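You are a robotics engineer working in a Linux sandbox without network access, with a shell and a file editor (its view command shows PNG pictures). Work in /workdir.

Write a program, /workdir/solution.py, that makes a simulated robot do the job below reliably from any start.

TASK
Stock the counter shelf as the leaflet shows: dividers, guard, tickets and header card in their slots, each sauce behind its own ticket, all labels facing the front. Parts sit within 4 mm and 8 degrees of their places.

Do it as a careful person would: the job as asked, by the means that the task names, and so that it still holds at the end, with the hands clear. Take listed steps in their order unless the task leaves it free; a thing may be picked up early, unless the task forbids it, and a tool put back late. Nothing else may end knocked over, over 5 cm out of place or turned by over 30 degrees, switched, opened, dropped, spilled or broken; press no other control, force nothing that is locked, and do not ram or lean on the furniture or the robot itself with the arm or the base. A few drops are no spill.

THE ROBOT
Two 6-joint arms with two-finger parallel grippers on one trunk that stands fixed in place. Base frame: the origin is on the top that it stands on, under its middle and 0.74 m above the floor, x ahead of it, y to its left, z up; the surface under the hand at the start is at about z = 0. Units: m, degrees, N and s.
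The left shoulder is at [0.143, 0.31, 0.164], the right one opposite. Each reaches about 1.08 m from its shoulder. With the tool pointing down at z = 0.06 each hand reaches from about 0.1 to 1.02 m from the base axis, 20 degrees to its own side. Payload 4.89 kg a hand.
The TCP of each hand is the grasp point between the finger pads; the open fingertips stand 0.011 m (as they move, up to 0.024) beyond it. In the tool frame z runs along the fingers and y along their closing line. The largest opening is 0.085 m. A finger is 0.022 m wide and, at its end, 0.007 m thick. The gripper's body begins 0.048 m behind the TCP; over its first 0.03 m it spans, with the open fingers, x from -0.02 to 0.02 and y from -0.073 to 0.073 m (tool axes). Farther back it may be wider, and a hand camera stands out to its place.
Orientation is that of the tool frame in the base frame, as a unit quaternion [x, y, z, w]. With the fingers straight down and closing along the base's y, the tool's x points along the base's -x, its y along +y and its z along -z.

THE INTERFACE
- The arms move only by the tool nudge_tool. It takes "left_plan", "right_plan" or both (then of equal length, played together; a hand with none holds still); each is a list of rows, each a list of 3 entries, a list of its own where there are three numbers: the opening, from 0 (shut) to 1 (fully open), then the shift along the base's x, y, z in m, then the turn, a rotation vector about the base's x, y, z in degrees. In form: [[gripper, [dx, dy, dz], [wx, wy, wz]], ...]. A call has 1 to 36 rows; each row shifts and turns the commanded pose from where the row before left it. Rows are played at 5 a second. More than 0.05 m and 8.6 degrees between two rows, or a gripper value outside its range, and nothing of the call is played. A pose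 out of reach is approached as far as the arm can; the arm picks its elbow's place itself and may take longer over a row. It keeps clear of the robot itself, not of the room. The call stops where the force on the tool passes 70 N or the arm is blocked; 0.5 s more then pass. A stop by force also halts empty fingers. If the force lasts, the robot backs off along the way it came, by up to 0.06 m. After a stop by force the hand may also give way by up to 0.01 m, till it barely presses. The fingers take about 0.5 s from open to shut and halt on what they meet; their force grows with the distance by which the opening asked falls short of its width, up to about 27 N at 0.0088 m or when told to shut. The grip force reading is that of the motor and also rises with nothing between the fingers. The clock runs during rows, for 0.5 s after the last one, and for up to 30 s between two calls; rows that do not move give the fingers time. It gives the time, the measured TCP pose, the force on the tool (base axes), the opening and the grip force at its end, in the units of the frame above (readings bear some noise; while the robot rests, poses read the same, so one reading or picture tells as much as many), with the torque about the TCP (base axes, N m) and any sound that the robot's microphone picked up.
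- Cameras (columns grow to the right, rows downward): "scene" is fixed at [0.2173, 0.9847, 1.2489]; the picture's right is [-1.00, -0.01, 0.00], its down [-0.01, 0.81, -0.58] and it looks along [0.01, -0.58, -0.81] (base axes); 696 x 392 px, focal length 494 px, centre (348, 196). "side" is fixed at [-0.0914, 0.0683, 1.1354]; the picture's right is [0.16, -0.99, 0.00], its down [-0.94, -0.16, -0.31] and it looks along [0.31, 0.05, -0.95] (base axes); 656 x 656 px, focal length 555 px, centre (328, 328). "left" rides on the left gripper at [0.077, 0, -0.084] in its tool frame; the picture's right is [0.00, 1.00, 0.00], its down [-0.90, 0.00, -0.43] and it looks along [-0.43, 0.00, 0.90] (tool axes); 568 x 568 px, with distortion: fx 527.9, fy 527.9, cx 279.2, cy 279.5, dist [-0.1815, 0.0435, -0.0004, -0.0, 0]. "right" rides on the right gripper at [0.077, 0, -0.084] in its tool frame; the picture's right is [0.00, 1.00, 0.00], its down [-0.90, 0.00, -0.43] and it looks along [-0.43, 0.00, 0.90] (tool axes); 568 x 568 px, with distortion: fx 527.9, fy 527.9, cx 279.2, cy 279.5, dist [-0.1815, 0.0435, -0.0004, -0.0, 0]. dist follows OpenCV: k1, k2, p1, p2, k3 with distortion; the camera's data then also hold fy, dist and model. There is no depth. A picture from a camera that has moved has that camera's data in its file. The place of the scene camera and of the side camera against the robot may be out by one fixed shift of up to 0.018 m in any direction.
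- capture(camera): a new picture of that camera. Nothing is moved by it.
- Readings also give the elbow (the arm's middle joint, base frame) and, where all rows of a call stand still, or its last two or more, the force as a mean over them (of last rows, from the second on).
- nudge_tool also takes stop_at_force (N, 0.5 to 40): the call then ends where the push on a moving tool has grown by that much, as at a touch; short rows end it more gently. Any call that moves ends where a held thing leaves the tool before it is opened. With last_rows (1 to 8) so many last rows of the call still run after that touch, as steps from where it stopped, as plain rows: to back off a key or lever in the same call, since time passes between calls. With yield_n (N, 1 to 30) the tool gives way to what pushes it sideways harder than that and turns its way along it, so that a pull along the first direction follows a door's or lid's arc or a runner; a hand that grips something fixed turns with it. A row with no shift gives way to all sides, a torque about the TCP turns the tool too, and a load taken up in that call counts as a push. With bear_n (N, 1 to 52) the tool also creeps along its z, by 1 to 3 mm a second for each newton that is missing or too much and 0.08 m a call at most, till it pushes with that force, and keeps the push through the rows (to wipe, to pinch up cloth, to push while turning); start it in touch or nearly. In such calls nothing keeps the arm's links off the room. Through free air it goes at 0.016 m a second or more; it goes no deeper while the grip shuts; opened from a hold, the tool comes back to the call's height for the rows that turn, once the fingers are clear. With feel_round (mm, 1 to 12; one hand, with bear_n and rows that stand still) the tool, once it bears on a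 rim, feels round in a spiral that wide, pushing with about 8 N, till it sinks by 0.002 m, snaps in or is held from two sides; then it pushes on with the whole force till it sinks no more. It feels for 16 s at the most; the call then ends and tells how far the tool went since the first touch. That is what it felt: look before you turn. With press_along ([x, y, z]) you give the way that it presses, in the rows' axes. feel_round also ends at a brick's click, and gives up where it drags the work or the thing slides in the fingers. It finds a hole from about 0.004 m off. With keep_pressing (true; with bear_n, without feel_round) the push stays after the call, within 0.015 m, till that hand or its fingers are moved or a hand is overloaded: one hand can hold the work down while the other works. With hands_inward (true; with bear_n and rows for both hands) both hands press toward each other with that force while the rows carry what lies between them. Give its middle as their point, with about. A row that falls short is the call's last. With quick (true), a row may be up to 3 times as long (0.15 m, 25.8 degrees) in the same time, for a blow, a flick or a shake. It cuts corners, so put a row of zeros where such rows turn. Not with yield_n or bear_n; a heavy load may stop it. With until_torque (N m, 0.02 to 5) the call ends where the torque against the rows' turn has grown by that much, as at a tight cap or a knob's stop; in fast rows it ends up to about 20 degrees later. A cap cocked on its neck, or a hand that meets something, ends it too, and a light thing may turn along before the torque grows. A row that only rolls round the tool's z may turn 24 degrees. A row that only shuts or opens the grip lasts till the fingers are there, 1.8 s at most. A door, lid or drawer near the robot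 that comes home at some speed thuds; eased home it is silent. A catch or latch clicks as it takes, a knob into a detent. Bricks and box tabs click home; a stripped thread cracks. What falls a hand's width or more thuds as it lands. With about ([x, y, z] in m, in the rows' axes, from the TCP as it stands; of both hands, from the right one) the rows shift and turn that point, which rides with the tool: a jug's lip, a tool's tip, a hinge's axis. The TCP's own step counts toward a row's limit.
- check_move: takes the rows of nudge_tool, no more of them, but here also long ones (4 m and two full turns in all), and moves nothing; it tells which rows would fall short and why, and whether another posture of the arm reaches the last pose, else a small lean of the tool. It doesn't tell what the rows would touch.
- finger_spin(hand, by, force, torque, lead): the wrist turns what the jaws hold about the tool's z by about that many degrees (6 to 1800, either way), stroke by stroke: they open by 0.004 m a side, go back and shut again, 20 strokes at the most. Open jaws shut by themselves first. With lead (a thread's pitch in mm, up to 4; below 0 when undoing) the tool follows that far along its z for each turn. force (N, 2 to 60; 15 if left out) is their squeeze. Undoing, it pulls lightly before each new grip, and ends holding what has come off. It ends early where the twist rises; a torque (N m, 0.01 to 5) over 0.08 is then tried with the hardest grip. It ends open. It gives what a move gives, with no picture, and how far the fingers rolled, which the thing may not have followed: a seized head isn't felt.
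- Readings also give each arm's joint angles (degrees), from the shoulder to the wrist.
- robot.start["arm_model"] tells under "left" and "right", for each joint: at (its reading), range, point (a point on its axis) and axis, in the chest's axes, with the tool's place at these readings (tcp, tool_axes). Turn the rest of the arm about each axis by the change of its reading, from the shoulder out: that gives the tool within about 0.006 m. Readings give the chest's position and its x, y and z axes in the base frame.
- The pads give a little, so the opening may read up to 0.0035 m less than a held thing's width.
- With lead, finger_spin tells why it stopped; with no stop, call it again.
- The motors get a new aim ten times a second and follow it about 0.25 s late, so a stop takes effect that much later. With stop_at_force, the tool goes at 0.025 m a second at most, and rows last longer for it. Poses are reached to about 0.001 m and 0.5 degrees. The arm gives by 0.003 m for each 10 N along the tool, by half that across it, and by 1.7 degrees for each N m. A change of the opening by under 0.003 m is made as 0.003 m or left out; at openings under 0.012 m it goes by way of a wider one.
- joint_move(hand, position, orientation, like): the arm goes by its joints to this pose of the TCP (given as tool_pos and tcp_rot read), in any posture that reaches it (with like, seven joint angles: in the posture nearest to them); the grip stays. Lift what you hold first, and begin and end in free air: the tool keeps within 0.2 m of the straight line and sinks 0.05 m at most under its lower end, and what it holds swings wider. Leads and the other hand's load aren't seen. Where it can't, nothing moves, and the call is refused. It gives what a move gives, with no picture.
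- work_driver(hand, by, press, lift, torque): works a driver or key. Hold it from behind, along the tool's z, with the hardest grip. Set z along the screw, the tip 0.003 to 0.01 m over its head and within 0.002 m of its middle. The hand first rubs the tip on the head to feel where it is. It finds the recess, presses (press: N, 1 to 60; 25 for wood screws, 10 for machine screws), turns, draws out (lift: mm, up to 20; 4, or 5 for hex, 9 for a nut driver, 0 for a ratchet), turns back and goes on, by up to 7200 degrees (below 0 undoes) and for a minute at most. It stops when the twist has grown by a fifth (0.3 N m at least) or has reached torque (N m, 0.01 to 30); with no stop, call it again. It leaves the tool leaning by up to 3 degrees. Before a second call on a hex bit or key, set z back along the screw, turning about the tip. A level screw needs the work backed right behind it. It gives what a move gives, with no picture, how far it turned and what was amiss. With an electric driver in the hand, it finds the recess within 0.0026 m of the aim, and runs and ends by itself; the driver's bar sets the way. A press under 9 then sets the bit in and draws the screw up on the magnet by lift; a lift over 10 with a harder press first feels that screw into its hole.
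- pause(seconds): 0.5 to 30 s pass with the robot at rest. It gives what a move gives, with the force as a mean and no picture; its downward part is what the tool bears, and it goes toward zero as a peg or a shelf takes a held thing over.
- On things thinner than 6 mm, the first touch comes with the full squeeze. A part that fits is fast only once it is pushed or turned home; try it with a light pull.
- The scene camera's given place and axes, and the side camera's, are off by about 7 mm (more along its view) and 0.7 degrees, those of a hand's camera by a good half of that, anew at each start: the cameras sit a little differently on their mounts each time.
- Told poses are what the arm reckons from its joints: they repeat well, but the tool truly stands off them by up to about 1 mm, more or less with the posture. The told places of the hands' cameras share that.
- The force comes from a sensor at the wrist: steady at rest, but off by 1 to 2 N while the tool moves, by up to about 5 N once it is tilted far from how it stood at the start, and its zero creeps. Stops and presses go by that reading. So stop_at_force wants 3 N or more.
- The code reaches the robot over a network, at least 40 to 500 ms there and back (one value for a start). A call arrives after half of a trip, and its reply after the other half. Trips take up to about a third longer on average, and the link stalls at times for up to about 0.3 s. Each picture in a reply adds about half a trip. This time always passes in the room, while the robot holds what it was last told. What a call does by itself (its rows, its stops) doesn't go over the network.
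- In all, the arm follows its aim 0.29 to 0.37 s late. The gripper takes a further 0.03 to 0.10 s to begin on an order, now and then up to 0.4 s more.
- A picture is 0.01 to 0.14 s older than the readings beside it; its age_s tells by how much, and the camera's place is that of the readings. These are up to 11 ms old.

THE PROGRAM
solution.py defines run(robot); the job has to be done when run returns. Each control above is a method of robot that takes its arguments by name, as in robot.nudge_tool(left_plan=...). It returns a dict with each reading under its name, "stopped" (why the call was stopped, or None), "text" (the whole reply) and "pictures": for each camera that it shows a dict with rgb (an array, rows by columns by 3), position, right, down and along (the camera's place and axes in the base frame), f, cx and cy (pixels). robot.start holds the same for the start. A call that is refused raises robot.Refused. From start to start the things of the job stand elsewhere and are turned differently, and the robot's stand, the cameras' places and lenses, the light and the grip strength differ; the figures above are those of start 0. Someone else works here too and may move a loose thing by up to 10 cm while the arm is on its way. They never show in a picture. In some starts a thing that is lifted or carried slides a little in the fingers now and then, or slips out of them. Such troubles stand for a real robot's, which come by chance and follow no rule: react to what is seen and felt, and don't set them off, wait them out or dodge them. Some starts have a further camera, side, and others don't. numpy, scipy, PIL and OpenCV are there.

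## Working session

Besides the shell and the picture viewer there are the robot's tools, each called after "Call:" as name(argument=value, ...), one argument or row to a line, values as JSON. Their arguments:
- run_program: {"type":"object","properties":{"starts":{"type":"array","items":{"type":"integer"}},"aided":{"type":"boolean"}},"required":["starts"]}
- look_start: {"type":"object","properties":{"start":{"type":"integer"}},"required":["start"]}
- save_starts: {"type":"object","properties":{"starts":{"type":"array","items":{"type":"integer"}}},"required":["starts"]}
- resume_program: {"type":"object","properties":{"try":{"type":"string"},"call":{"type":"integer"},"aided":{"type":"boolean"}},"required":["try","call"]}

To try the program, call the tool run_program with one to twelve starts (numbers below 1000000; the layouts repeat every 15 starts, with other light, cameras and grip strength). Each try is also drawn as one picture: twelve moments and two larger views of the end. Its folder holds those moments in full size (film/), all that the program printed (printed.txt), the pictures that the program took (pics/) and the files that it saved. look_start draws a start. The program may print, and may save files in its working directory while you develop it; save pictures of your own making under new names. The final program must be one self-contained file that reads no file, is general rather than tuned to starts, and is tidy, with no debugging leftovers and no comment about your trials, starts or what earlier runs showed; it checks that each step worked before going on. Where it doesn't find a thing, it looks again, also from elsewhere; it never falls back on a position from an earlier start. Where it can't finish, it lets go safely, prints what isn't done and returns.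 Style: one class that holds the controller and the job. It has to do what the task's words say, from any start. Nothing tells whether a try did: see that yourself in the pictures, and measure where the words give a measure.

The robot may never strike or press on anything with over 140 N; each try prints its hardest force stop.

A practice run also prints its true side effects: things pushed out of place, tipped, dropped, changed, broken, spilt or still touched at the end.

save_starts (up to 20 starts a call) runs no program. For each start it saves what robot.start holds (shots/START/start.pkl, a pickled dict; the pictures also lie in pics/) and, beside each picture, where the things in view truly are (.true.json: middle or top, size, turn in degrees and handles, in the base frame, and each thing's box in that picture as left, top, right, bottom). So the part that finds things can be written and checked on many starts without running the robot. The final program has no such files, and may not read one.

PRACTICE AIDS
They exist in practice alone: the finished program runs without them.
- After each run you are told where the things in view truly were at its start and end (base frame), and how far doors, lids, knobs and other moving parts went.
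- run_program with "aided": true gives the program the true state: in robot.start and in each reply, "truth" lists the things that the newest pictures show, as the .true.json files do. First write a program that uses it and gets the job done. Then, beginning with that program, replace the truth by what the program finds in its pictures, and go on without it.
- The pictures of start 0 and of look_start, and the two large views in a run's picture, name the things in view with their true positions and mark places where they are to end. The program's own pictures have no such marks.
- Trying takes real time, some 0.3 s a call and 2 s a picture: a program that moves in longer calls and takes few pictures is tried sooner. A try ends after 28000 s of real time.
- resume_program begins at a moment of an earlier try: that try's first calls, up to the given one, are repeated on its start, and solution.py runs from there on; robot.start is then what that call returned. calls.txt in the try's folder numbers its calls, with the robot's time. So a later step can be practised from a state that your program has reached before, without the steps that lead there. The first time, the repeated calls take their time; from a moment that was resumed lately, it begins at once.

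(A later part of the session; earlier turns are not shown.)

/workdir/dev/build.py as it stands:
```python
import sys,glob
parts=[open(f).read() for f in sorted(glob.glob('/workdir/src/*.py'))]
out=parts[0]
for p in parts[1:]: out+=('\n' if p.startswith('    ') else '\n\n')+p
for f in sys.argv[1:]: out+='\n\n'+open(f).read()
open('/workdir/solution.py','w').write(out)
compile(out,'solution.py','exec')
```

```bash
cd /workdir; cat src/65_survey.py src/70_carry.py
```

```text
    # ---- taking stock of the counter

    def riders(self, fixture):
        return [thing for thing in self.things if stands_on(fixture, thing)]

    def move_with_riders(self, fixture, pose):
        move = pose @ invert(fixture.pose)
        for thing in self.riders(fixture) + [fixture]:
            thing.pose = move @ thing.pose

    def find_fixture(self, kind, views):
        parts, yaws, least = SOUGHT[kind]
        others = [fixture for fixture in self.fixture.values() if fixture.kind != kind]
        scores = plan_scores(without(views, others), parts, yaws)
        for score, pose in plan_peaks(scores, yaws, 4, 60):
            thing = new_thing(kind, pose @ parts[0][1])
            if kind == 'shelf':
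                for mount in self.mount.values():
                    mount[:] = 0
                (count, match), = fit(views, [thing], [], [4, 4, 0.3, 0, 0, 1], 12, calibrate=True)
            else:
                (count, match), = fit(views, [thing], others, [8, 8, 0, 0, 0, 2], 16)
            if score > 0.8 * scores.max() and count > 300 and match > least:
                return thing
        return None

    def find_jars(self, views, kind, count, middle, radius):
        """Up to so many upright jars of a kind within a radius of a point, at its level."""
        found = []
        for score, pose in jar_peaks(views, kind, count + 2, middle, radius):
            jar = new_thing(kind, pose)
            if middle[2] < 10:
                jar.pose[2, 3] = 4 * stands_on(self.fixture['tray'], jar)
            if score > 0.05 and all(distance_to(other, pose[:3, 3] + 20 * UP) > 12 for other in self.things if other.kind in JARS):
                found.append((score, self.refit(views, jar, [5, 5, 0, 0, 0, 0], 10), jar))
        return [jar for score, match, jar in sorted(found, key=lambda one: -one[0] * one[1]) if match > 0.42][:count]

    def find_sauces(self, views):
        """Find anew the sauces that are not on the shelf yet, on the tray or near it. Tells whether all are there."""
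        self.things = [thing for thing in self.things if thing.kind not in JARS or stands_on(self.shelf, thing)]
        views = without(views, [self.shelf, self.fixture['leaflet']])
        for kind in SAUCES:
            for radius in (150, 300):
                if self.missing(kind):
                    self.things += self.find_jars(views, kind, self.missing(kind), apply(self.fixture['tray'].pose, 4 * UP), radius)
        return not any(map(self.missing, SAUCES))

    def missing(self, name):
        return len(self.places[name]) - sum(thing.name == name for thing in self.things)

    def survey(self):
        """Find everything from high above. The shoulders keep still until it is known what stands round them."""
        def rise(lean, elbow):
            for hand in HANDS:
                now = self.posture(hand)
                self.follow(hand, [np.r_[[now], joint_line(now, np.r_[now[0], lean, elbow, lean + elbow, 90, now[5]])]])

        def seek(what, finder):
            for lean, elbow, x in ((-4, 50, 400), (-20, 85, 200), (5, 45, 600), (None, None, None)):
                found = finder()
                if found:
                    return found
                require(x, f'cannot find the {what}')
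                rise(lean, elbow)
                views.extend(self.glance(hand, np.array([x, y, 40])) for hand in HANDS for y in (-350, 0, 350))

        rise(*HIGH)
        views = [self.glance(hand, np.array([x, SIDE[hand] * y, 40])) for hand in HANDS
                 for x, y in ((290, 400), (290, 130), (290, -140), (290, -420), (560, -330))]
        for kind in FIXTURES:
            self.fixture[kind] = seek(kind, lambda: self.find_fixture(kind, views))
            self.things.append(self.fixture[kind])
        self.things += [new_thing(kind, self.fixture['rack'].pose @ pose) for kind, pose in SOUGHT['rack'][0][1:]]
        # Which ticket is which is a guess until each is held up and read.
        for ticket, sauce in zip(self.things[-len(SAUCES):], SAUCES):
            ticket.name = sauce + ' ticket'
        self.rack_home = self.fixture['rack'].pose
        seek('sauces', lambda: self.find_sauces(views))

    def read_leaflet(self):
        """Learn from the leaflet's view from above which sauce belongs in which lane."""
        leaflet = self.fixture['leaflet']
        for distance, yaw, far_hand in ((260, 90, False), (340, 120, False), (340, 60, True)):
            views = self.look_round(leaflet, [135, 0, 75], distance, [yaw], 45, far_hand)
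            self.refit(views, leaflet, [6, 1, 2, 0.5, 0, 1.5], 25)
            colours = [colour_at(views, leaflet, [(x + a, y, z + b) for x, y, z in lane for a, b in product((-4, 0, 4), repeat=2)],
                                 self.things) for lane in LEAFLET_LANES]
            lanes = all(colour is not None for colour in colours) and lane_order(colours)
            if lanes:
                self.places = places_for(lanes)
                return
        raise RuntimeError('cannot read the leaflet')

    def review(self, kind, yaws):
        """Close pictures from round the rack or the tray, by which it is found anew."""
        fixture = self.fixture[kind]
        for distance, far_hand in ((330, False), (480, False), (400, True), (330, False)):
            views = self.look_round(fixture, bounds_of(kind)[0] + 25 * UP, distance, yaws, 28, far_hand)
            found = views and self.find_fixture(kind, views)
            if found:
                moved = np.linalg.norm((found.pose - fixture.pose)[:3, 3])
                self.move_with_riders(fixture, found.pose)
                if moved < 30:
                    return views
        raise RuntimeError(f'cannot find the {kind} again')

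    def measure(self, views, thing):
        """Fit a thing near where it was; if it matches poorly, also farther off, and a plate as leaning. Gives the match."""
        known, fits = thing.pose, []
        for way, lean, reach in ((1.5, 1, 12), (3, 4, 25)):
            thing.pose = known
            spread = [way, way, 0.3, lean, 0, 1] if thing.kind in PLATES else [1.7 * way, 1.7 * way, 0.3, 0, 0, 0]
            self.refit(views, thing, spread, reach)
            fits.append((self.refit(views, thing, np.zeros(6), 0) - 0.05 * len(fits), thing.pose))
            if fits[0][0] > 0.65:
                break
        match, thing.pose = max(fits, key=lambda one: one[0])
        return match

    def find_plate(self, views, plate):
        """Measure a plate in its holder, or else in one that was taken to be empty. Tells whether it shows."""
        rack, known = self.fixture['rack'], plate.pose
        holders = [rack.pose @ pose for kind, pose in SOUGHT['rack'][0][1:] if kind == plate.kind]
        for pose in [known] + [pose for pose in holders if not any(stands_at(other, pose) for other in self.riders(rack))]:
            plate.pose = pose
            if self.measure(views, plate) > 0.5:
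                return True
        plate.pose = known
        return False

    def find_astray(self, plate, last):
        """Seek a plate that stands upright in no holder, near the pose in which it was last. Tells whether it shows."""
        known, fits = plate.pose, []
        plate.pose = stand(*last[:2, 3], yaw_of(last))
        views = self.look_round(plate, 40 * UP, 380, (-135, -45, 45, 135))
        bare = without(views, [other for other in self.things if other.kind in PLATES and other is not plate])
        yaws = yaw_of(last) + np.arange(-60, 61, 2)
        for level in LEVELS:
            scores = plan_scores(bare, [(plate.kind, shift(z=level))], yaws) * plan_disc(last[:3, 3], 150)
            for _, pose in plan_peaks(scores, yaws, 3, 20):
                plate.pose = pose @ shift(z=level)
                for spread, reach in (([10, 2, 0.3, 1, 0, 1.5], 25), ([1.5, 1.5, 0.3, 1, 0, 1], 8)):
                    (count, match), = fit(views, [plate], self.things, spread, reach)
                fits.append((match * min(count / 150, 1), plate.pose))
        match, pose = max(fits, key=lambda one: one[0])
        plate.pose = pose if match > 0.6 else known
        return match > 0.6

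    def review_rack(self):
        """Measure the rack and the plates in it. Gives those that don't show."""
        views = self.review('rack', (-90, 0, 90, 180))
        return [plate for plate in self.riders(self.fixture['rack']) if plate.kind in PLATES and not self.find_plate(views, plate)]

    def read_ticket(self, ticket, view):
        """Tells whether a ticket can be read. If it is not the one that it was taken for, it trades names with that one."""
        sauce = ticket_sauce(view, ticket, self.things)
        for other in self.things:
            if other.name == f'{sauce} ticket' and not other.done:
                ticket.name, other.name = other.name, ticket.name
                require(other is ticket, f'this is the {ticket.name}')
                return True
        return False

    def read_label(self, jar, views, least=3):
        """Turn a jar, as it is known, to where its label shows, if that is at least so sure. Gives how sure it is."""
        angle, lead = best_turn(sum(label_scores(view, jar, self.things) for view in views))
        if lead >= least:
            jar.pose = jar.pose @ turn(z=angle)
        return lead

    def review_tray(self):
        """Find the sauces on the tray and which way their labels face."""
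        views = self.review('tray', (-135, -45, 45, 135))
        if not self.find_sauces(views):
            views += self.look_round(self.fixture['tray'], 40 * UP, 480, (-90, 0, 90, 180))
            self.find_sauces(views)
        jars = [thing for thing in self.things if thing.kind in JARS and not stands_on(self.shelf, thing)]
        for jar in jars:
            self.refit(views, jar, [3, 3, 0, 0, 0, 0])
        if min([self.read_label(jar, views) for jar in jars], default=9) < 5:
            views += self.look_round(self.fixture['tray'], 40 * UP, 300, (-90, 0, 90, 180), 40)
            for jar in jars:
                self.read_label(jar, views, 0)
    # ---- taking and placing one thing

    def holds(self, hand, thing):
        return abs(self.opening(hand) - size_of(thing.kind)[1]) < (1.2 if thing.kind in PLATES else 5)

    def grip_on(self, hand, thing, grasp):
        """Come over a thing, check where it is, and shut the fingers on it."""
        self.park(OTHER[hand])
        self.rise(hand)
        self.set_grip(hand, opening_for(thing.kind))
        way = self.way_up(hand, thing.pose @ grasp, **self.setting(hand))
        require(self.travel(hand, skeleton(hand, way[:6][-1])[3]), f'no way to the {thing.name}')
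        views = [self.picture(hand)]
        match = self.refit(views, thing, [1, 1, 0, 0, 0, 0.3], 8) if thing.kind == 'rack' else self.measure(views, thing)
        # A middling match may be that of a neighbour; it only counts once the rack has been looked at again.
        least = 0.3 if thing.kind not in PLATES else 0.45 if any(failed.thing is thing for failed in self.failures) else 0.65
        require(match > least, f'the {thing.name} is not where it was')
        require(self.creep(hand, shift(z=40) @ thing.pose @ grasp, 8) and self.creep(hand, thing.pose @ grasp, 6),
                f'the fingers meet something at the {thing.name}')
        self.set_grip(hand, 0)

    def take(self, hand, thing, grasp):
        self.grip_on(hand, thing, grasp)
        require(self.holds(hand, thing), f'the fingers miss the {thing.name}')
        self.load[hand] = thing, squared(invert(thing.pose) @ self.tool(hand))
        thing.source = self.tool(hand) @ invert(self.load[hand][1])
        require(self.creep(hand, shift(z=LIFT) @ self.aim[hand], 15), f'the {thing.name} does not come free')

    def let_go(self, hand):
        thing, self.load[hand] = self.load[hand][0], None
        self.set_grip(hand, opening_for(thing.kind))

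    def put_back(self, hand):
        """Stand the held thing where it was taken from; if that fails, on what is below it."""
        thing, grasp = self.load[hand]
        home, slot = stand(*thing.source[:2, 3], yaw_of(thing.source), thing.source[2, 3]), 10 * (thing.kind in PLATES)
        over = stands_at(thing, shift(z=LIFT) @ home) or self.travel(hand, shift(z=30) @ home @ grasp)
        if not (over and self.approach(hand, shift(z=slot + 4) @ home @ grasp) and self.slot_in(hand, home, slot)):
            self.creep(hand, shift(z=-thing.pose[2, 3]) @ self.aim[hand], 4, 2)
        self.let_go(hand)

    def fit_held(self, thing, pose, grasp, own, side):
        """Fit a held thing, from a guess of its pose, to the views of its own hand and of the other. Gives the match."""
        thing.pose = pose
        if thing.kind in PLATES:
            return self.refit([side], thing, [4, 0, 4, 0, 4, 0], 40, (grasp[0, 3], 0, size_of(thing.kind)[2]))
        pivot = 0, 0, grasp[2, 3]
        self.refit([own], thing, [2, 2, 4, 0.2, 0.2, 0], 40, pivot)
        self.refit([own, side], thing, [1, 1, 1, 0.1, 0.1, 0], 12, pivot)
        if self.refit([side], thing, np.zeros(6), 0) < 0.4:
            self.refit([own, side], thing, [2, 2, 3, 4, 4, 0], 40, pivot)
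        return np.mean([self.refit([view], thing, np.zeros(6), 0) for view in (own, side)])

    def sight(self, hand, least):
        """Measure how the held thing sits in the fingers: from above, and from the side with the other hand's camera.
        Tells whether it matches at least so well."""
        thing, grasp = self.load[hand]
        own, side = self.shelf_picture(hand), self.shelf_picture(OTHER[hand])
        guess = own.tool @ (shift(y=finger_offset(own)) @ invert(squared(grasp)) if thing.kind in PLATES else invert(grasp))
        fits = [(self.fit_held(thing, shift(z=-slide) @ guess, grasp, own, side) - slide / 300, thing.pose)
                for slide in (0, SLIDE)]
        match, thing.pose = max(fits, key=lambda one: one[0])
        if thing.kind in JARS:
            self.read_label(thing, [own, side])
        seen = match > least and (thing.kind != 'ticket' or self.read_ticket(thing, side))
        self.load[hand] = thing, invert(thing.pose) @ self.tool(hand) if seen else grasp
        thing.pose = self.tool(hand) @ invert(self.load[hand][1])
        return seen

    def watch(self, hand, goal):
        """Bring the other hand to where it makes out the held thing."""
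        thing, grasp = self.load[hand]
        faces = yaw_of(goal) + np.array([90, -90] if thing.kind in ('divider', 'guard', 'header') else [90])
        distance = 230 + 0.6 * size_of(thing.kind)[0]
        # The guard shows past the header card only from high up.
        slant = 38 if thing.kind == 'guard' else 55
        for farther, aside, lower, least in ((0, 0, 0, 0.57), (60, 25, -10, 0.57), (60, -25, 5, 0.45), (0, 0, -15, 0.3)):
            if self.face(OTHER[hand], thing.pose[:3, 3] + 15 * UP, distance + farther, faces + aside, slant + lower,
                         thing, joints_for(hand, goal @ grasp)) and self.sight(hand, least):
                return
        raise RuntimeError(f'cannot make out the {thing.name}')

    def height(self, hand, goal):
        """How far the held thing is above a pose."""
        return (self.load[hand][0].pose - goal)[2, 3]

    def push_home(self, hand, goal, slot=0):
        """Lower the held thing till it bears, more firmly once it is in a slot of this depth. Tells whether it is down."""
        for _ in range(4):
            height = self.height(hand, goal)
            free = self.creep(hand, shift(z=-6 - height) @ self.aim[hand], 3 if height > slot - 3 else 8, 1.5)
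            if free or self.height(hand, goal) > height - 0.5 or self.height(hand, goal) < 1.5:
                break
        return not free and self.height(hand, goal) < 3.5

    def slot_in(self, hand, goal, slot):
        """Push the held thing home, feeling for the slot if it meets the rim. Tells whether it is down."""
        for feel in (True, True, False):
            if self.push_home(hand, goal, slot):
                return True
            if not feel or self.height(hand, goal) > slot + 4:
                return False
            self.play(hand, [self.aim[hand]], rest=1, bear_n=6, feel_round=3, press_along=[0, 0, -1])
            self.aim[hand] = self.tool(hand)

    def seat_plate(self, hand, goal):
        """Slot a plate in; a divider is then slid to the back wall."""
        plate, grasp = self.load[hand]
        entry = goal @ shift(x=-3) if plate.kind == 'divider' else goal
        down = self.approach(hand, shift(z=RIM[plate.kind] + 3) @ entry @ grasp) and self.slot_in(hand, goal, SLOT[plate.kind])
        if down and plate.kind == 'divider':
            self.creep(hand, shift(*9 * goal[:3, 0] + 0.5 * UP) @ self.aim[hand], 5, 1)
        return down

    def seat_guard(self, hand, goal):
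        """The guard barely fits between the side walls: dip one end, feel for the wall, and slot it in by that measure."""
        guard, grasp = self.load[hand]
        dipped = goal @ shift(-4, 0, RIM['guard'] - 1) @ turn(y=4) @ grasp
        above = shift(z=HOVER + 2) @ dipped
        if not (self.creep(hand, above) and self.creep(hand, dipped, 3, 2)):
            return False
        free = self.creep(hand, shift(*10 * goal[:3, 0]) @ dipped, 3, 0.5)
        gap = SHELF_INSIDE - apply(invert(goal) @ guard.pose, [size_of('guard')[0] / 2, 0, 11])[0]
        self.play(hand, [dipped, dipped, above])
        if free or abs(gap) > 3.5:
            return False
        self.load[hand] = guard, shift(x=-gap) @ grasp
        return self.seat_plate(hand, goal)

    def seat_ticket(self, hand, goal):
        """Find the pocket by leaning the ticket on its back, which stands higher than the pane in front."""
        back, grasp = goal[:3, 1], self.load[hand][1]
        if not (self.approach(hand, goal @ shift(0, -1.2, RIM['ticket'] + 3) @ grasp)
                and self.creep(hand, shift(z=SLOT['ticket'] + 1.7 - self.height(hand, goal)) @ self.aim[hand], 3, 1)):
            return False
        self.creep(hand, shift(*3.2 * back) @ self.aim[hand], 3, 0.5)
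        if not self.creep(hand, shift(z=-7) @ self.aim[hand], 4, 1):
            return False
        self.play(hand, [shift(*-dot(back, (self.load[hand][0].pose - goal)[:3, 3]) * back) @ self.aim[hand]])
        return self.push_home(hand, goal, SLOT['ticket'])

    def seat_jar(self, hand, goal):
        jar, grasp = self.load[hand]
        astray = wrap(yaw_of(jar.pose) - yaw_of(goal))
        goal = goal @ turn(z=astray) if abs(astray) > 15 else goal
        return (self.creep(hand, shift(z=RIM[jar.kind] + 10) @ goal @ grasp) and self.approach(hand, shift(z=14) @ goal @ grasp)
                and self.push_home(hand, goal))

    def check_place(self, thing, views):
        """Measure a thing that stands on the shelf, and note whether it is as it should be. Tells whether it shows."""
        place = min((self.shelf.pose @ place for place in self.places[thing.name]),
                    key=lambda place: np.linalg.norm((place - thing.pose)[:3, 3]))
        if thing.kind in PLATES:
            thing.pose = place
            match = self.refit(views, thing, [2, 0.3, 2, 1, 1.5, 0.2], 15)
        else:
            thing.pose = stand(*thing.pose[:2, 3], yaw_of(thing.pose), place[2, 3])
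            match = self.refit(views, thing, [2, 2, 0, 0, 0, 0], 25)
            self.read_label(thing, views)
        move, spin = step_between(place, thing.pose)
        shows = match > (0.55 if thing.kind in PLATES else 0.45)
        thing.done = shows and np.linalg.norm(move) < 3.2 and np.linalg.norm(spin) < 6
        return shows

    def inspect(self, things):
        """Measure things on the shelf from its front. Tells whether they all show."""
        self.withdraw()
        views = self.look_round(self.shelf, [-20, 0, 70], 330, (50, 0, -50), 42)
        return all([self.check_place(thing, views) for thing in things])

    def deliver(self, plan):
        """Take a thing to its place while the other hand watches."""
        thing, hand, goal, watcher = plan.thing, plan.hand, plan.goal, OTHER[plan.hand]
        hover = hover_over(thing.kind, goal)
        seat = {'divider': self.seat_plate, 'header': self.seat_plate, 'guard': self.seat_guard,
                'ticket': self.seat_ticket}.get(thing.kind, self.seat_jar)
        self.take(hand, thing, plan.grasp)
        ways = islice(self.routes(hand, self.aim[hand], hover @ self.load[hand][1], **self.setting(hand)), 4)
        require(self.follow(hand, chain(ways, [np.r_[[self.posture(hand)], plan.way[1:]]])), f'no way with the {thing.name}')
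        for along in (0, 0.9, -0.9, 0, 1.8, -1.8, None):
            require(along is not None, f'the {thing.name} does not go into its place')
            self.watch(hand, goal)
            if seat(hand, goal @ shift(x=along)):
                break
            self.creep(hand, shift(z=-self.height(hand, hover)) @ self.aim[hand], 15)
        self.let_go(hand)
        self.creep(hand, shift(z=RIM[thing.kind] + HOVER) @ self.aim[hand], 8)
        shows = self.check_place(thing, [self.shelf_picture(eye) for eye in (watcher, hand)[:1 + (thing.kind in JARS)]])
        self.park(watcher)
        self.rise(hand)
        require(shows or self.inspect([thing]), f'the {thing.name} does not show in its place')
```

```bash
cd /workdir; cat src/80_job.py src/90_run.py; cat dev/hooks.py dev/hooks_scatter.py
```

```text
    # ---- the job

    def goals_for(self, thing):
        """The poses in which a thing may be put next: at the place where it stands, else at a free one."""
        places = [self.shelf.pose @ place for place in self.places[thing.name]]
        free = [pose for pose in places if not any(stands_at(other, pose) for other in self.things if other is not thing)]
        return [pose for pose in free if stands_at(thing, pose)] or (free[:1] if thing.kind in JARS else free)

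    def next_plan(self, things):
        """A plan for the first of some things that has one. A jar may first be stood in its place turned another way."""
        for angle in (0, 60, -60, 120, -120):
            for thing in things:
                for goal in self.goals_for(thing) if thing.kind in JARS or angle == 0 else ():
                    plan = self.plan_carry(thing, goal @ turn(z=angle))
                    if plan:
                        return plan
        return None

    def rack_moves(self):
        """Poses of the rack, the nearest first, that are clear of all else and not far from where it stood at first."""
        rack = self.fixture['rack']
        middle = bounds_of('rack')[0] * [1, 1, 0]
        outline = np.array([(x, y, 4) for x in np.linspace(-153, 153, 21) for y in np.linspace(-22, 217, 17)])
        feet = [(SHOULDER[hand][:2], FOOT - 10) for hand in HANDS] + [(np.zeros(2), 60)]
        others = [thing for thing in self.things if thing is not rack and not stands_on(rack, thing)]

        def room(pose):
            points = apply(pose, outline)
            return min([distance_to(thing, points).min() for thing in others]
                       + [np.linalg.norm(points[:, :2] - foot, axis=1).min() - radius for foot, radius in feet])

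        least = min(room(rack.pose), 6)
        for way, angle, heading in product((12, 20, 28, 36), (0, 8, -8), range(0, 360, 30)):
            pose = shift(*apply(turn(z=heading), [way, 0, 0])) @ rack.pose @ shift(*middle) @ turn(z=angle) @ shift(*-middle)
            if room(pose) >= least and np.linalg.norm(apply(pose - self.rack_home, [middle, 0 * middle]), axis=1).max() < 42:
                yield pose

    def slide_rack(self, plates):
        """Slide the rack a little, by the ribs of an emptied holder, to where a hand gets at these plates."""
        rack, (grasps, costs) = self.fixture['rack'], grasps_of('rack')
        start, best = rack.pose, None
        before = {hand: self.grasp_room(hand, rack, start, grasps) for hand in HANDS}
        usable = [{hand: grasps_of(plate.kind)[0][self.grasp_room(hand, plate, self.goals_for(plate)[0], grasps_of(plate.kind)[0]) > TIGHT]
                   for hand in HANDS} for plate in plates]
        for pose in list(self.rack_moves()):
            self.move_with_riders(rack, pose)
            rooms = [max(self.grasp_room(hand, plate, plate.pose, good[hand]).max(initial=0) for hand in HANDS)
                     for plate, good in zip(plates, usable)]
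            gain = np.clip(np.array(rooms) - TIGHT, 0, 6) ** 0.5
            if gain.sum() > (best[0] + 0.1 if best else 0):
                for hand in HANDS:
                    room = np.minimum(before[hand], self.grasp_room(hand, rack, pose, grasps))
                    if room.max() > TIGHT:
                        best = gain.sum(), pose, hand, grasps[np.argmin(np.where(room > TIGHT, costs + 30 / room, np.inf))]
            self.move_with_riders(rack, start)
        require(best, f'no hand gets at the {plates[0].name}')
        _, pose, hand, grasp = best
        self.grip_on(hand, rack, grasp)
        self.creep(hand, pose @ invert(start) @ self.aim[hand], 20, 2)
        self.move_with_riders(rack, self.tool(hand) @ invert(grasp) if self.opening(hand) > 8 else rack.pose)
        self.move_with_riders(rack, stand(*rack.pose[:2, 3], yaw_of(rack.pose)))
        self.set_grip(hand, opening_for('rack'))

    def withdraw(self):
        """Put down whatever is held and bring both arms out of the way."""
        for hand in sorted(HANDS, key=lambda hand: -self.tool(hand)[2, 3] + 1000 * bool(self.load[hand])):
            if self.load[hand]:
                self.attempt(self.put_back, hand)
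                self.load[hand] = None
            if self.grip[hand] == 0:
                self.set_grip(hand, round(self.opening(hand)) + 12)
            self.rise(hand)
            self.park(hand)

    def recover(self, thing):
        """After a mishap with a thing, find out where it and its fellows are."""
        self.withdraw()
        if stands_on(self.shelf, thing) and self.inspect([thing]):
            return
        last, thing.pose = thing.pose, thing.pose if thing.source is None else thing.source
        if thing.kind in JARS:
            self.review_tray()
            return
        for plate in self.review_rack() + [thing] * (not stands_on(self.fixture['rack'], thing)):
            require(self.find_astray(plate, last if plate is thing else plate.pose) or not self.review_rack(),
                    f'cannot find the {plate.name}')

    def complete(self, names):
        """Put everything of these names in its place."""
        for _ in range(30):
            for name in names:
                require(not self.missing(name), f'cannot find the {name}')
            things = [thing for name in names for thing in self.things if thing.name == name and not thing.done]
            if not things:
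                return
            hopeful = [thing for thing in things if sum(failed.thing.name == thing.name for failed in self.failures) < 6]
            plan = self.next_plan(hopeful)
            if plan:
                if not self.attempt(self.deliver, plan):
                    self.recover(plan.thing)
                self.failures += [plan] * (not plan.thing.done)
                continue
            self.stalls += 1
            require(hopeful and self.stalls < 7, f'cannot get the {things[0].name} into its place')
            plates = [thing for thing in hopeful if thing.kind in PLATES and stands_on(self.fixture['rack'], thing)]
            if plates and self.attempt(self.slide_rack, plates):
                self.review_rack()
            else:
                self.recover(hopeful[0])
        raise RuntimeError('too many mishaps')

    def attempt(self, step, *arguments):
        """Do a part of the job; tells whether it went through."""
        try:
            step(*arguments)
            return True
        except (RuntimeError, ValueError, cv2.error, self.robot.Refused) as trouble:
            print(f'Trouble: {trouble}.')
            return False

    def prepare(self):
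        self.survey()
        for hand in HANDS:
            self.calibrate(hand)
        self.read_leaflet()
        self.review_rack()

    def stock(self):
        """Go through the leaflet's steps, look the shelf over, and put right what is amiss."""
        for _ in range(3):
            for names in STEPS:
                if names[0] in JARS and set(names) & set(self.undone()):
                    self.review_tray()
                self.complete(names)
            self.inspect([thing for thing in self.things if thing.done])
            if not self.undone():
                return

    def undone(self):
        return [name for name, places in self.places.items()
                if sum(thing.name == name and thing.done for thing in self.things) < len(places)]

    def work(self):
        if self.attempt(self.prepare):
            self.attempt(self.stock)
        self.attempt(self.withdraw)
        print(f'Not done: {", ".join(self.undone())}.' if self.undone() else 'The shelf is stocked.')
def run(robot):
    Stocker(robot).work()
import pickle,traceback,time
def tilt_of(pose): return np.degrees(np.arccos(np.clip(pose[2,2],-1,1)))
np.set_printoptions(precision=2,suppress=True,linewidth=170)
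LOG=open('log.txt','w')
def log(*a): print(*a,file=LOG,flush=True)
def xyw(T): return np.r_[T[:3,3],yaw_of(T)].round(1)
_pic=Stocker.picture;NP=[0];TR=[[]]
class Spy:
    def __init__(s,r): s.r=r;s.n=0
    def __getattr__(s,k):
        f=getattr(s.r,k)
        if k not in('capture','nudge_tool','check_move','pause','joint_move'): return f
        def g(**a):
            s.n+=1;o=f(**a)
            if k=='capture': TR[0]=o.get('truth') or []
            if k=='check_move' and 'short' in o['text']: log('  check',o['text'][:300])
            return o
        return g
def picture(self,hand):
    v=_pic(self,hand);v.n=NP[0];NP[0]+=1
    d={k:x for k,x in vars(v).items() if k!='smooth'};d.update(hand=hand,truth=TR[0],reply={k:x for k,x in self.reply.items() if k not in('pictures','arm_model')},things=[(t.kind,t.pose) for t in self.things],load=self.load[hand] and (self.load[hand][0].kind,self.load[hand][1]))
    d['state']=dict(things=self.things,mount=self.mount,aim=self.aim,grip=self.grip,rack_home=self.rack_home,places=self.places,call=self.robot.n)
    d['open']=np.packbits(d['open']);d['rgb']=cv2.imencode('.png',d['rgb'])[1]
    pickle.dump(d,open(f'v{v.n}.pkl','wb'));log('pic',v.n,hand,'t',self.reply['t'],'call',self.robot.n);return v
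Stocker.picture=picture
_play=Stocker.play
def play(self,hand,poses,rest=2,**o):
    try: return _play(self,hand,poses,rest,**o)
    finally:
        m,w=step_between(poses[-1],self.tool(hand))
        log(f' play {hand[0]} n{len(poses)} t{self.reply["t"]:.0f}',poses[-1][:3,3].round(1),'err',m.round(1),w.round(2),'F',self.force(hand).round(1),'T',self.reply[hand+'_torque'],f'op {self.opening(hand):.1f}',o or '',(self.reply['stopped'] or '').replace('the force on the tool changed by as much as was asked','touch').split('; the commanded')[0],[l for l in self.reply['text'].split('\n') if 'sound' in l or 'short' in l or 'feel' in l or 'felt' in l] or '')
Stocker.play=play
def true_of(t):
    c=apply(t.pose,[0,0,size_of(t.kind)[2]/2]);L=[x for x in TR[0] if t.kind in x['name'] and ('ticket' in x['name'])==(t.kind=='ticket')]
    if not L: return ''
    x=min(L,key=lambda x:np.linalg.norm(1000*np.array(x['centre'])-c));return f"vs true {(c-1000*np.array(x['centre'])).round(1)} yaw {wrap(yaw_of(t.pose)-x['yaw']):.1f} tilt {x['tilt']}/{tilt_of(t.pose):.1f}"+(' '+x['name'] if t.kind=='ticket' else '')
def brief(x):
    if isinstance(x,SimpleNamespace) and hasattr(x,'kind'): return x.name
    if isinstance(x,SimpleNamespace) and hasattr(x,'hand'): return f'{x.thing.name} {x.hand} tilt {180-tilt_of(x.grasp):.0f} at {x.grasp[:3,3].round()}'
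    if isinstance(x,SimpleNamespace): return f'v{getattr(x,"n","")}'
    if isinstance(x,(list,tuple)): return '['+','.join(map(brief,x))+']'
    if isinstance(x,np.ndarray) and x.shape==(4,4): return str(xyw(x))
    if isinstance(x,(float,np.floating)): return f'{x:.2f}'
    return str(x)
def spy(name,before=False,after=None,args=slice(None)):
    f=getattr(Stocker,name)
    def g(self,*a,**k):
        if before: log('>',name,*map(brief,a),'t',self.reply['t'],'call',self.robot.n)
        try: r=f(self,*a,**k)
        except RuntimeError as e: log('!!',name,e);raise
        if after is not None: log('<',name,*map(brief,a[args]),'=',brief(r),after(self,*a))
        return r
    setattr(Stocker,name,g)
def state(t): return f'{xyw(t.pose)} '+(true_of(t) if t.kind not in FIXTURES else '')
def everything(kinds): return lambda S,*a:''.join(f'\n    {t.name} {state(t)}' for t in S.things if t.kind in kinds and not t.done)
spy('measure',False,lambda S,v,t:state(t))
for n in 'deliver recover slide_rack withdraw put_back read_leaflet'.split(): spy(n,True)
spy('survey',True,everything(list(FIXTURES)+list(JARS)))
spy('calibrate',True,lambda S,h:f'{S.mount[h]} shelf {xyw(S.shelf.pose)}')
spy('read_leaflet',False,lambda S:list(S.places))
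spy('review_rack',True,everything(['rack']+list(PLATES)));spy('inspect',True);spy('find_astray',True,lambda S,p,l:state(p));spy('review_tray',True,everything(['tray']+list(JARS)))
spy('refit',False,lambda S,v,t,*a:state(t),slice(0,2))
spy('read_label',False,lambda S,t,v,*a:state(t),slice(0,2))
spy("sight",False,lambda S,h,least:f'{state(S.load[h][0])} grasp {untwist(S.load[h][1]@DOWN).round(1)}')
spy('push_home',False,lambda S,h,g,*a:f'height {S.height(h,g):.1f}',slice(0,0))
for n in('seat_plate','seat_guard','seat_ticket','seat_jar'): spy(n,True,lambda S,h,g:f'{untwist(invert(g)@S.load[h][0].pose).round(1)}',slice(0,0))
spy('check_place',False,lambda S,t,v:f'done {t.done} {min((untwist(invert(S.shelf.pose@g)@t.pose).round(1) for g in S.places[t.name]),key=np.linalg.norm)} {true_of(t)}',slice(0,1))
spy('face',False,lambda *a:'',slice(0,4))
_fo=finger_offset
def finger_offset(v):
    r=_fo(v);log('  finger',round(r,2));return r
_ts=ticket_sauce
def ticket_sauce(v,t,o):
    r=_ts(v,t,o);log('  reads',r);return r
def run(robot):
    try: Stocker(Spy(robot)).work()
    except Exception: traceback.print_exc(file=LOG);LOG.flush();print(traceback.format_exc()[-600:])
def work(self):
    self.prepare();rng=np.random.default_rng(int(abs(self.fixture['rack'].pose[0,3])*1000))
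    T=[t for t in self.things if t.kind=='ticket'];D=[t for t in self.things if t.kind=='divider'];B=[t for t in self.things if t.kind in('guard','header')]
    k=rng.integers(2);todo=[T[k],T[3-k],D[rng.integers(3)],B[rng.integers(2)]]
    for t in todo:
        try:
            p=self.plan_carry(t,self.goals_for(t)[0])
            if not p: continue
            self.take(p.hand,t,p.grasp);s=rng.choice([-1,1]);up=rng.uniform(5,30)
            pose=t.pose@shift(rng.normal()*1,s*rng.uniform(1.5,4),up)@turn(x=rng.normal()*2)
            self.play(p.hand,line(self.aim[p.hand],pose@self.load[p.hand][1]));self.let_go(p.hand);last=t.pose;t.pose=t.source
            self.withdraw();V=self.look_round(t,40*UP,380,(-135,-45,45,135))
            log('DROP',t.name,[v.n for v in V],xyw(last),[x for x in TR[0] if t.kind in x['name'] and np.linalg.norm(1000*np.array(x['centre'])-t.pose[:3,3])<75 and x['tilt']>3])
        except RuntimeError as e: log('!!',e);self.withdraw()
Stocker.work=work
```

```bash
cd /workdir; python3 dev/build.py; cat dev/mock.py | head -60; (python3 dev/mock.py 0 1 2 3 4 5 6 7 > /tmp/mockA.txt 2>&1 &) ; python3 dev/mock.py 8 9 10 11 12 13 14 > /tmp/mockB.txt 2>&1; sleep 25; tail -n 30 /tmp/mockA.txt /tmp/mockB.txt
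```

```text
# planning-only run of the whole job on a layout
import sys;sys.path.insert(0,'/workdir/dev')
from offline import *
class Fake:
    class Refused(Exception): pass
    def check_move(s,**k):
        (n,r),=k.items();assert 1<=len(r)<=36;return {'text':'ok'}
class M(Stocker):
    worst=99;rowsn=0
    def play(s,hand,poses,rest=2,**o):
        s.rowsn+=len(poses)+rest+3
        for a,b in zip([s.aim[hand],*poses],poses):
            m,w=step_between(a,b);assert np.linalg.norm(m)<50 and np.linalg.norm(w)<8.6,(m,w)
        q=joints_for(hand,np.array(poses));assert np.isfinite(q).all()
        s.aim[hand]=poses[-1];put(s,hand,q[-1]);s.reply[hand+'_opening']=max(s.grip[hand],s.w.get(hand,0))/1000
        if s.load[hand]: s.load[hand][0].pose=poses[-1]@invert(s.load[hand][1])
        return True
    def grip_on(s,hand,t,g):
        s.w[hand]=0;Stocker.grip_on(s,hand,t,g);s.w[hand]=(12 if t.kind=='rack' else size_of(t.kind)[1]);s.reply[hand+'_opening']=s.w[hand]/1000
    def park(s,hand):
        try: Stocker.park(s,hand)
        except RuntimeError:
            st=s.setting(hand);up=s.way_up(hand,s.aim[hand],**st);b=s.last_way[hand]
            print('PARK',hand,s.joints(hand),s.joints(OTHER[hand]),'room up',s.room(hand,up,**st),'goal',s.room(hand,s.parking(hand)[None],**st),'back',s.room(hand,b,**st).round(),b[-1],b[0]);raise
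    def holds(s,h,t): return True
    def picture(s,hand): s.rowsn+=3;return SimpleNamespace(tool=s.tool(hand),camera=s.tool(hand)@CAMERA)
    def refit(s,*a): return 1
    def sight(s,hand,least):
        e=(s.tool(OTHER[hand])@CAMERA);t=s.load[hand][0];d=apply(invert(t.pose),e[:3,3]);s.o+=f'({np.linalg.norm(d):.0f},{np.degrees(np.arccos(unit(d)[2])):.0f},{np.degrees(np.arctan2(d[0],abs(d[1]))):.0f}) ';return True
    def seat_plate(s,hand,goal): return s.creep(hand,goal@s.load[hand][1])
    seat_guard=seat_ticket=seat_jar=seat_plate
    def read_label(s,*a): return 9
    def shelf_picture(s,h): return s.picture(h)
    def find_fixture(s,k,v): return s.fixture[k]
    def review_tray(s): s.o+=f'tray{len(s.review("tray",(-135,-45,45,135)))} '
    def deliver(s,p): s.o+=f'{p.thing.name[:3]}:{p.hand[0]}{180-tilt_of(p.grasp):.0f}';Stocker.deliver(s,p)
    def slide_rack(s,p):
        a=s.fixture['rack'].pose;Stocker.slide_rack(s,p);s.o+=f'SLIDE{(xyw(s.fixture["rack"].pose)-xyw(a))[[0,1,3]]} '
for n in map(int,sys.argv[1:]):
    S,job=world(n);S.__class__=M;S.w={};S.o=f'{n}: ';S.robot=Fake();t0=time.time()
    for t,k in zip(job[5:9],SAUCES): t.name=k+' ticket'
    S.rack_home=S.fixture['rack'].pose
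    try:
        for h in HANDS:
            S.park(OTHER[h]);S.o+=str(sum(S.face(h,apply(S.shelf.pose,[-15,y,60]),d,[a],subject=S.shelf) for y,d,a in((0,340,135),(60,215,75),(0,300,0),(-60,215,-75),(0,340,-135))))
        S.o+=' L%d '%len(S.look_round(S.fixture['leaflet'],[135,0,75],260,[90],45));S.o+='R%d '%len(S.review('rack',(-90,0,90,180)))
        for names in STEPS:
            if names[0] in JARS: S.review_tray()
            S.complete(names)
        S.o+=f'I{[apply(invert(S.shelf.pose),v.camera[:3,3]).round().tolist() for v in S.withdraw() or S.look_round(S.shelf,[-20,0,70],330,(50,0,-50),42)]}';S.withdraw()
    except RuntimeError as e: S.o+=f'!!{e}'
    print(S.o.replace('. ',' '),round(time.time()-t0),'s cpu',S.rowsn//5,'s',flush=True)
==> /tmp/mockA.txt <==
0: 55 L1 R4 div:r0(317,53,0) div:r0(317,53,0) div:r0(317,53,0) hea:r9(359,53,-0) gua:l0(423,37,-0) pea:r9(270,62,-0) ses:l0(272,52,45) hot:r0(272,52,-0) oys:r0(272,52,-30) tray4 oys:l0(271,52,15) oys:l0(269,62,15) hot:r10(267,62,-0) hot:l0(335,53,15) ses:l0(270,52,30) ses:l0(335,53,-0) pea:l0(270,52,45) pea:l0(335,53,15) I[[-162.0, -169.0, 315.0], [-241.0, 0.0, 315.0], [-162.0, 169.0, 315.0]] 16 s cpu 1109 s
1: 55 L1 R4 div:r0(317,53,0) div:r0(317,53,0) div:r0(317,53,0) hea:r0(359,53,0) gua:r0(423,37,0) pea:l9(272,52,30) ses:l0(272,52,15) hot:l0(272,52,15) oys:r9(272,52,-30) tray4 oys:l0(271,52,0) oys:l0(271,52,0) hot:l10(335,53,15) hot:l0(267,62,0) ses:l0(268,62,0) ses:l0(268,62,0) pea:l0(270,52,30) pea:l0(335,53,0) I[[-162.0, -169.0, 315.0], [-241.0, -0.0, 315.0], [-162.0, 169.0, 315.0]] 16 s cpu 1023 s
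2: 55 L1 R4 div:r0(317,53,0) div:r0(317,53,0) div:r0(317,53,0) hea:l0(359,53,-0) gua:l0(423,37,-0) pea:r9(272,52,-0) ses:l0(272,52,45) hot:r0(272,52,-0) oys:r0(338,53,-30) tray4 oys:l0(271,52,15) oys:l0(269,62,15) hot:r10(267,62,-0) hot:l0(335,53,15) ses:l0(270,52,30) ses:l0(335,53,-0) pea:l0(270,52,45) pea:l0(335,53,15) I[[-162.0, -169.0, 315.0], [-241.0, 0.0, 315.0], [-162.0, 169.0, 315.0]] 16 s cpu 1137 s
3: 55 L1 R4 div:r0(317,53,0) div:r0(317,53,0) div:r0(317,53,0) hea:r0(359,53,-0) gua:l0(423,37,-0) pea:r0(272,52,-0) ses:r0(272,52,-0) hot:r0(272,52,-0) oys:r0(272,52,-15) tray4 oys:l0(271,52,15) oys:l0(269,62,-0) hot:l10(335,53,15) hot:l0(270,52,15) ses:l0(335,53,-0) ses:l0(268,62,-0) pea:l0(268,62,15) pea:l0(268,62,15) I[[-162.0, -169.0, 315.0], [-241.0, 0.0, 315.0], [-162.0, 169.0, 315.0]] 15 s cpu 1034 s
4: 55 L1 R4 div:r0(317,53,-0) div:r0(317,53,-0) div:r0(317,53,-0) hea:r0(359,53,-0) gua:l0(423,37,-0) pea:l0(338,53,60) ses:r0(272,52,-0) hot:r0(272,52,-15) oys:r0(272,52,-30) tray4 oys:l0(271,52,-0) oys:l0(337,53,-0) hot:l10(335,53,15) hot:l0(270,52,15) ses:l0(335,53,-0) ses:l0(335,53,15) pea:l0(268,62,15) pea:l0(335,53,30) I[[-162.0, -169.0, 315.0], [-241.0, 0.0, 315.0], [-162.0, 169.0, 315.0]] 15 s cpu 1035 s
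5: 55 L1 R4 div:r0(317,53,-0) div:r0(317,53,-0) div:r0(317,53,-0) hea:r0(359,53,-0) gua:r0(423,37,-0) ses:r9(272,52,-15) oys:l0(272,52,-0) SLIDE[17.4 10   0 ] pea:l0(272,52,15) hot:l9(272,52,15) tray4 oys:l0(271,52,-0) oys:l0(271,52,-0) hot:l10(335,53,15) hot:l0(270,52,-0) ses:r0(270,52,-15) ses:l0(268,62,-0) pea:l0(335,53,-0) pea:l0(268,62,-0) I[[-162.0, -169.0, 315.0], [-241.0, 0.0, 315.0], [-162.0, 169.0, 315.0]] 18 s cpu 1134 s
6: 55 L1 R4 div:r0(317,53,-0) div:r0(317,53,-0) div:r0(317,53,-0) hea:r9(359,53,0) gua:r0(423,37,0) ses:l0(338,53,30) hot:l0(272,52,0) oys:l0(272,52,0) SLIDE[-1.6 -0.1 -8 ] pea:l9(272,52,15) tray4 oys:l0(271,52,0) oys:l0(271,52,0) hot:l10(335,53,15) hot:l0(267,62,0) ses:r0(270,52,-15) ses:l0(268,62,0) pea:l0(335,53,0) pea:l0(268,62,0) I[[-162.0, -169.0, 315.0], [-241.0, -0.0, 315.0], [-162.0, 169.0, 315.0]] 15 s cpu 1160 s
7: 55 L1 R4 div:r0(317,53,-0) div:r0(317,53,-0) div:r0(317,53,-0) hea:r0(359,53,0) gua:r0(423,37,0) pea:l0(270,62,15) ses:l0(272,52,0) hot:l0(272,52,0) oys:r0(272,52,-45) tray4 oys:l0(271,52,0) oys:l0(269,62,0) hot:l10(335,53,0) hot:l0(267,62,0) ses:r0(335,53,0) ses:l0(268,62,0) pea:l0(270,52,15) pea:r0(268,62,0) I[[-162.0, -169.0, 315.0], [-241.0, -0.0, 315.0], [-162.0, 169.0, 315.0]] 14 s cpu 1063 s

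==> /tmp/mockB.txt <==
8: 55 L1 R4 div:r0(317,53,0) div:r0(317,53,0) div:r0(317,53,0) hea:r0(359,53,-0) gua:r0(423,37,-0) pea:l9(272,52,15) ses:l0(338,53,30) hot:l0(272,52,-0) oys:r0(338,53,-45) tray4 oys:l0(271,52,-0) oys:l0(269,62,-0) hot:l10(335,53,15) hot:l0(270,52,-0) ses:r0(270,52,-15) ses:l0(268,62,-0) pea:r0(270,52,-15) pea:l0(268,62,-0) I[[-162.0, -169.0, 315.0], [-241.0, 0.0, 315.0], [-162.0, 169.0, 315.0]] 15 s cpu 1092 s
9: 55 L1 R4 div:r0(317,53,-0) div:r0(317,53,-0) div:r0(317,53,-0) hea:r0(359,53,0) gua:r0(423,37,0) pea:l9(272,52,15) ses:l0(272,52,15) hot:l0(272,52,0) oys:r9(272,52,-45) tray4 oys:l0(271,52,0) oys:l0(269,62,0) hot:l10(335,53,15) hot:l0(267,62,0) ses:r0(270,52,-15) ses:l0(268,62,0) pea:l0(335,53,0) pea:l0(268,62,0) I[[-162.0, -169.0, 315.0], [-241.0, -0.0, 315.0], [-162.0, 169.0, 315.0]] 16 s cpu 1060 s
10: 55 L1 R4 div:r0(317,53,-0) div:r0(317,53,-0) div:r0(317,53,-0) hea:r0(359,53,0) gua:r0(423,37,0) pea:l9(272,52,15) ses:l0(272,52,0) hot:l0(272,52,0) oys:r9(338,53,-45) tray4 oys:l0(269,62,0) oys:l0(271,52,0) hot:l10(335,53,0) hot:l0(267,62,0) ses:r0(335,53,0) ses:l0(268,62,0) pea:r0(270,52,-15) pea:l10(270,52,0) I[[-162.0, -169.0, 315.0], [-241.0, -0.0, 315.0], [-162.0, 169.0, 315.0]] 12 s cpu 1066 s
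11: 55 L1 R4 div:r0(317,53,-0) div:r0(317,53,-0) div:r0(317,53,-0) hea:r0(359,53,0) gua:r0(423,37,0) pea:l0(338,53,45) ses:r0(272,52,0) hot:r0(272,52,-15) oys:r0(272,52,-15) tray4 oys:l0(271,52,0) oys:l0(271,52,0) hot:l10(335,53,15) hot:l0(267,62,0) ses:r0(270,52,-15) ses:l0(268,62,0) pea:l0(270,52,30) pea:l0(335,53,0) I[[-162.0, -169.0, 315.0], [-241.0, -0.0, 315.0], [-162.0, 169.0, 315.0]] 13 s cpu 1039 s
12: 55 L1 R4 div:r0(317,53,0) div:r0(317,53,0) div:r0(317,53,0) hea:r0(359,53,0) gua:r0(423,37,0) pea:l0(338,53,30) ses:r9(272,52,-30) hot:r9(338,53,-30) oys:r0(272,52,-30) tray4 oys:l0(271,52,0) oys:l0(269,62,0) hot:l10(267,62,0) hot:l0(267,62,0) ses:l0(270,52,15) ses:l0(268,62,0) pea:r0(270,52,-15) pea:l0(268,62,0) I[[-162.0, -169.0, 315.0], [-241.0, -0.0, 315.0], [-162.0, 169.0, 315.0]] 13 s cpu 1071 s
13: 55 L1 R4 div:r0(317,53,-0) div:r0(317,53,-0) div:r0(317,53,-0) hea:r0(359,53,0) gua:r0(423,37,0) ses:l9(272,52,0) oys:l0(272,52,0) SLIDE[28  0  0.] pea:l9(272,52,15) hot:l0(272,52,0) tray4 oys:l0(269,62,0) oys:l0(269,62,0) hot:l10(335,53,0) hot:l0(267,62,0) ses:l20(335,53,15) ses:l0(268,62,0) pea:r0(270,52,-15) pea:l10(270,52,0) I[[-162.0, -169.0, 315.0], [-241.0, -0.0, 315.0], [-162.0, 169.0, 315.0]] 16 s cpu 1103 s
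14: 55 L1 R4 div:r0(317,53,-0) div:r0(317,53,-0) div:r0(317,53,-0) hea:r9(359,53,-0) gua:l0(423,37,-0) pea:l0(272,52,30) ses:r0(272,52,-0) hot:l0(272,52,15) oys:r0(272,52,-15) tray4 oys:l0(271,52,15) oys:l0(271,52,-0) hot:l10(335,53,15) hot:l0(267,62,-0) ses:l0(335,53,-0) ses:l0(268,62,-0) pea:l0(268,62,15) pea:l0(268,62,15) I[[-162.0, -169.0, 315.0], [-241.0, 0.0, 315.0], [-162.0, 169.0, 315.0]] 15 s cpu 1068 s
```

Call:
run_program(
  starts=[62,63],
)

```text
start 62: the program ran to its end; ended at 1720 s after 641 calls; force stops 0; side effects: none; picture: runs/028_start62/film.png
truly, at the start (base frame, m): shelf divider middle [0.252, -0.125, 0.032], turned -1.0 degrees; shelf divider middle [0.251, -0.173, 0.032], turned -1.0 degrees; shelf divider middle [0.25, -0.221, 0.032], turned -1.0 degrees; front guard middle [0.204, -0.319, 0.022], turned -1.0 degrees; header card middle [0.204, -0.274, 0.046], turned -1.0 degrees; peanut butter price ticket middle [0.07, -0.212, 0.028], turned -91.0 degrees; sesame paste price ticket middle [0.132, -0.213, 0.028], turned -91.0 degrees; hot pot dip price ticket middle [0.072, -0.134, 0.028], turned -91.0 degrees; oyster sauce price ticket middle [0.134, -0.135, 0.028], turned -91.0 degrees; small sesame paste jar middle [0.312, 0.565, 0.044], turned -66.0 degrees; small peanut butter jar middle [0.278, 0.495, 0.044], turned -151.0 degrees; small hot pot dip jar middle [0.244, 0.425, 0.052], turned -41.0 degrees; small peanut butter jar middle [0.382, 0.531, 0.044], turned 164.0 degrees; small sesame paste jar middle [0.348, 0.461, 0.044], turned -136.0 degrees; small hot pot dip jar middle [0.314, 0.391, 0.052], turned -101.0 degrees; small oyster sauce bottle middle [0.418, 0.427, 0.063], turned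 -171.0 degrees
truly, at the end (base frame, m): shelf divider middle [0.289, 0.044, 0.074], turned 0.0 degrees; shelf divider middle [0.289, 0.12, 0.074], turned 0.0 degrees; shelf divider middle [0.289, 0.196, 0.074], turned 0.0 degrees; front guard middle [0.22, 0.119, 0.064], turned -90.0 degrees; header card middle [0.359, 0.121, 0.188], turned -90.0 degrees; peanut butter price ticket middle [0.186, 0.233, 0.028], turned -90.0 degrees; sesame paste price ticket middle [0.186, 0.157, 0.028], turned -90.0 degrees; hot pot dip price ticket middle [0.187, 0.083, 0.028], turned -90.0 degrees; oyster sauce price ticket middle [0.186, 0.006, 0.028], turned -90.0 degrees; small sesame paste jar middle [0.318, 0.158, 0.09], turned -88.0 degrees; small peanut butter jar middle [0.278, 0.495, 0.044], turned -151.0 degrees; small hot pot dip jar middle [0.26, 0.081, 0.098], turned -90.0 degrees; small peanut butter jar middle [0.401, 0.392, 0.03], turned -176.0 degrees; small sesame paste jar middle [0.258, 0.158, 0.09], turned -92.0 degrees; small hot pot dip jar middle [0.317, 0.084, 0.098], turned -85.0 degrees; small oyster sauce bottle middle [0.318, 0.006, 0.109], turned -91.0 degrees
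Trouble: the peanut has slipped out of the fingers.
Trouble: cannot find the peanut.
Not done: peanut.

start 63: the program ran to its end; ended at 1370 s after 624 calls; force stops 0; side effects: none; picture: runs/028_start63/film.png
truly, at the start (base frame, m): shelf divider middle [0.418, -0.19, 0.032], turned -16.0 degrees; shelf divider middle [0.405, -0.236, 0.032], turned -16.0 degrees; shelf divider middle [0.391, -0.282, 0.032], turned -16.0 degrees; front guard middle [0.32, -0.364, 0.022], turned -16.0 degrees; header card middle [0.333, -0.321, 0.046], turned -16.0 degrees; peanut butter price ticket middle [0.22, -0.226, 0.028], turned -106.0 degrees; sesame paste price ticket middle [0.28, -0.243, 0.028], turned -106.0 degrees; hot pot dip price ticket middle [0.242, -0.151, 0.028], turned -106.0 degrees; oyster sauce price ticket middle [0.302, -0.168, 0.028], turned -106.0 degrees; small sesame paste jar middle [0.325, 0.478, 0.044], turned -29.0 degrees; small peanut butter jar middle [0.34, 0.401, 0.044], turned -114.0 degrees; small hot pot dip jar middle [0.355, 0.325, 0.052], turned -4.0 degrees; small peanut butter jar middle [0.402, 0.493, 0.044], turned -159.0 degrees; small sesame paste jar middle [0.417, 0.416, 0.044], turned -99.0 degrees; small hot pot dip jar middle [0.432, 0.34, 0.052], turned -64.0 degrees; small oyster sauce bottle middle [0.493, 0.431, 0.063], turned -134.0 degrees
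truly, at the end (base frame, m): shelf divider middle [0.339, -0.006, 0.074], turned 0.0 degrees; shelf divider middle [0.339, 0.07, 0.074], turned 0.0 degrees; shelf divider middle [0.339, 0.146, 0.074], turned 0.0 degrees; front guard middle [0.27, 0.07, 0.064], turned -90.0 degrees; header card middle [0.409, 0.071, 0.188], turned -90.0 degrees; peanut butter price ticket middle [0.237, 0.184, 0.028], turned -90.0 degrees; sesame paste price ticket middle [0.237, 0.108, 0.028], turned -90.0 degrees; hot pot dip price ticket middle [0.236, 0.032, 0.028], turned -90.0 degrees; oyster sauce price ticket middle [0.237, -0.044, 0.028], turned -90.0 degrees; small sesame paste jar middle [0.368, 0.109, 0.09], turned -88.0 degrees; small peanut butter jar middle [0.367, 0.184, 0.09], turned -89.0 degrees; small hot pot dip jar middle [0.31, 0.032, 0.098], turned -89.0 degrees; small peanut butter jar middle [0.31, 0.184, 0.09], turned -92.0 degrees; small sesame paste jar middle [0.31, 0.108, 0.09], turned -91.0 degrees; small hot pot dip jar middle [0.368, 0.033, 0.098], turned -91.0 degrees; small oyster sauce bottle middle [0.367, -0.044, 0.109], turned -91.0 degrees
The shelf is stocked.
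```

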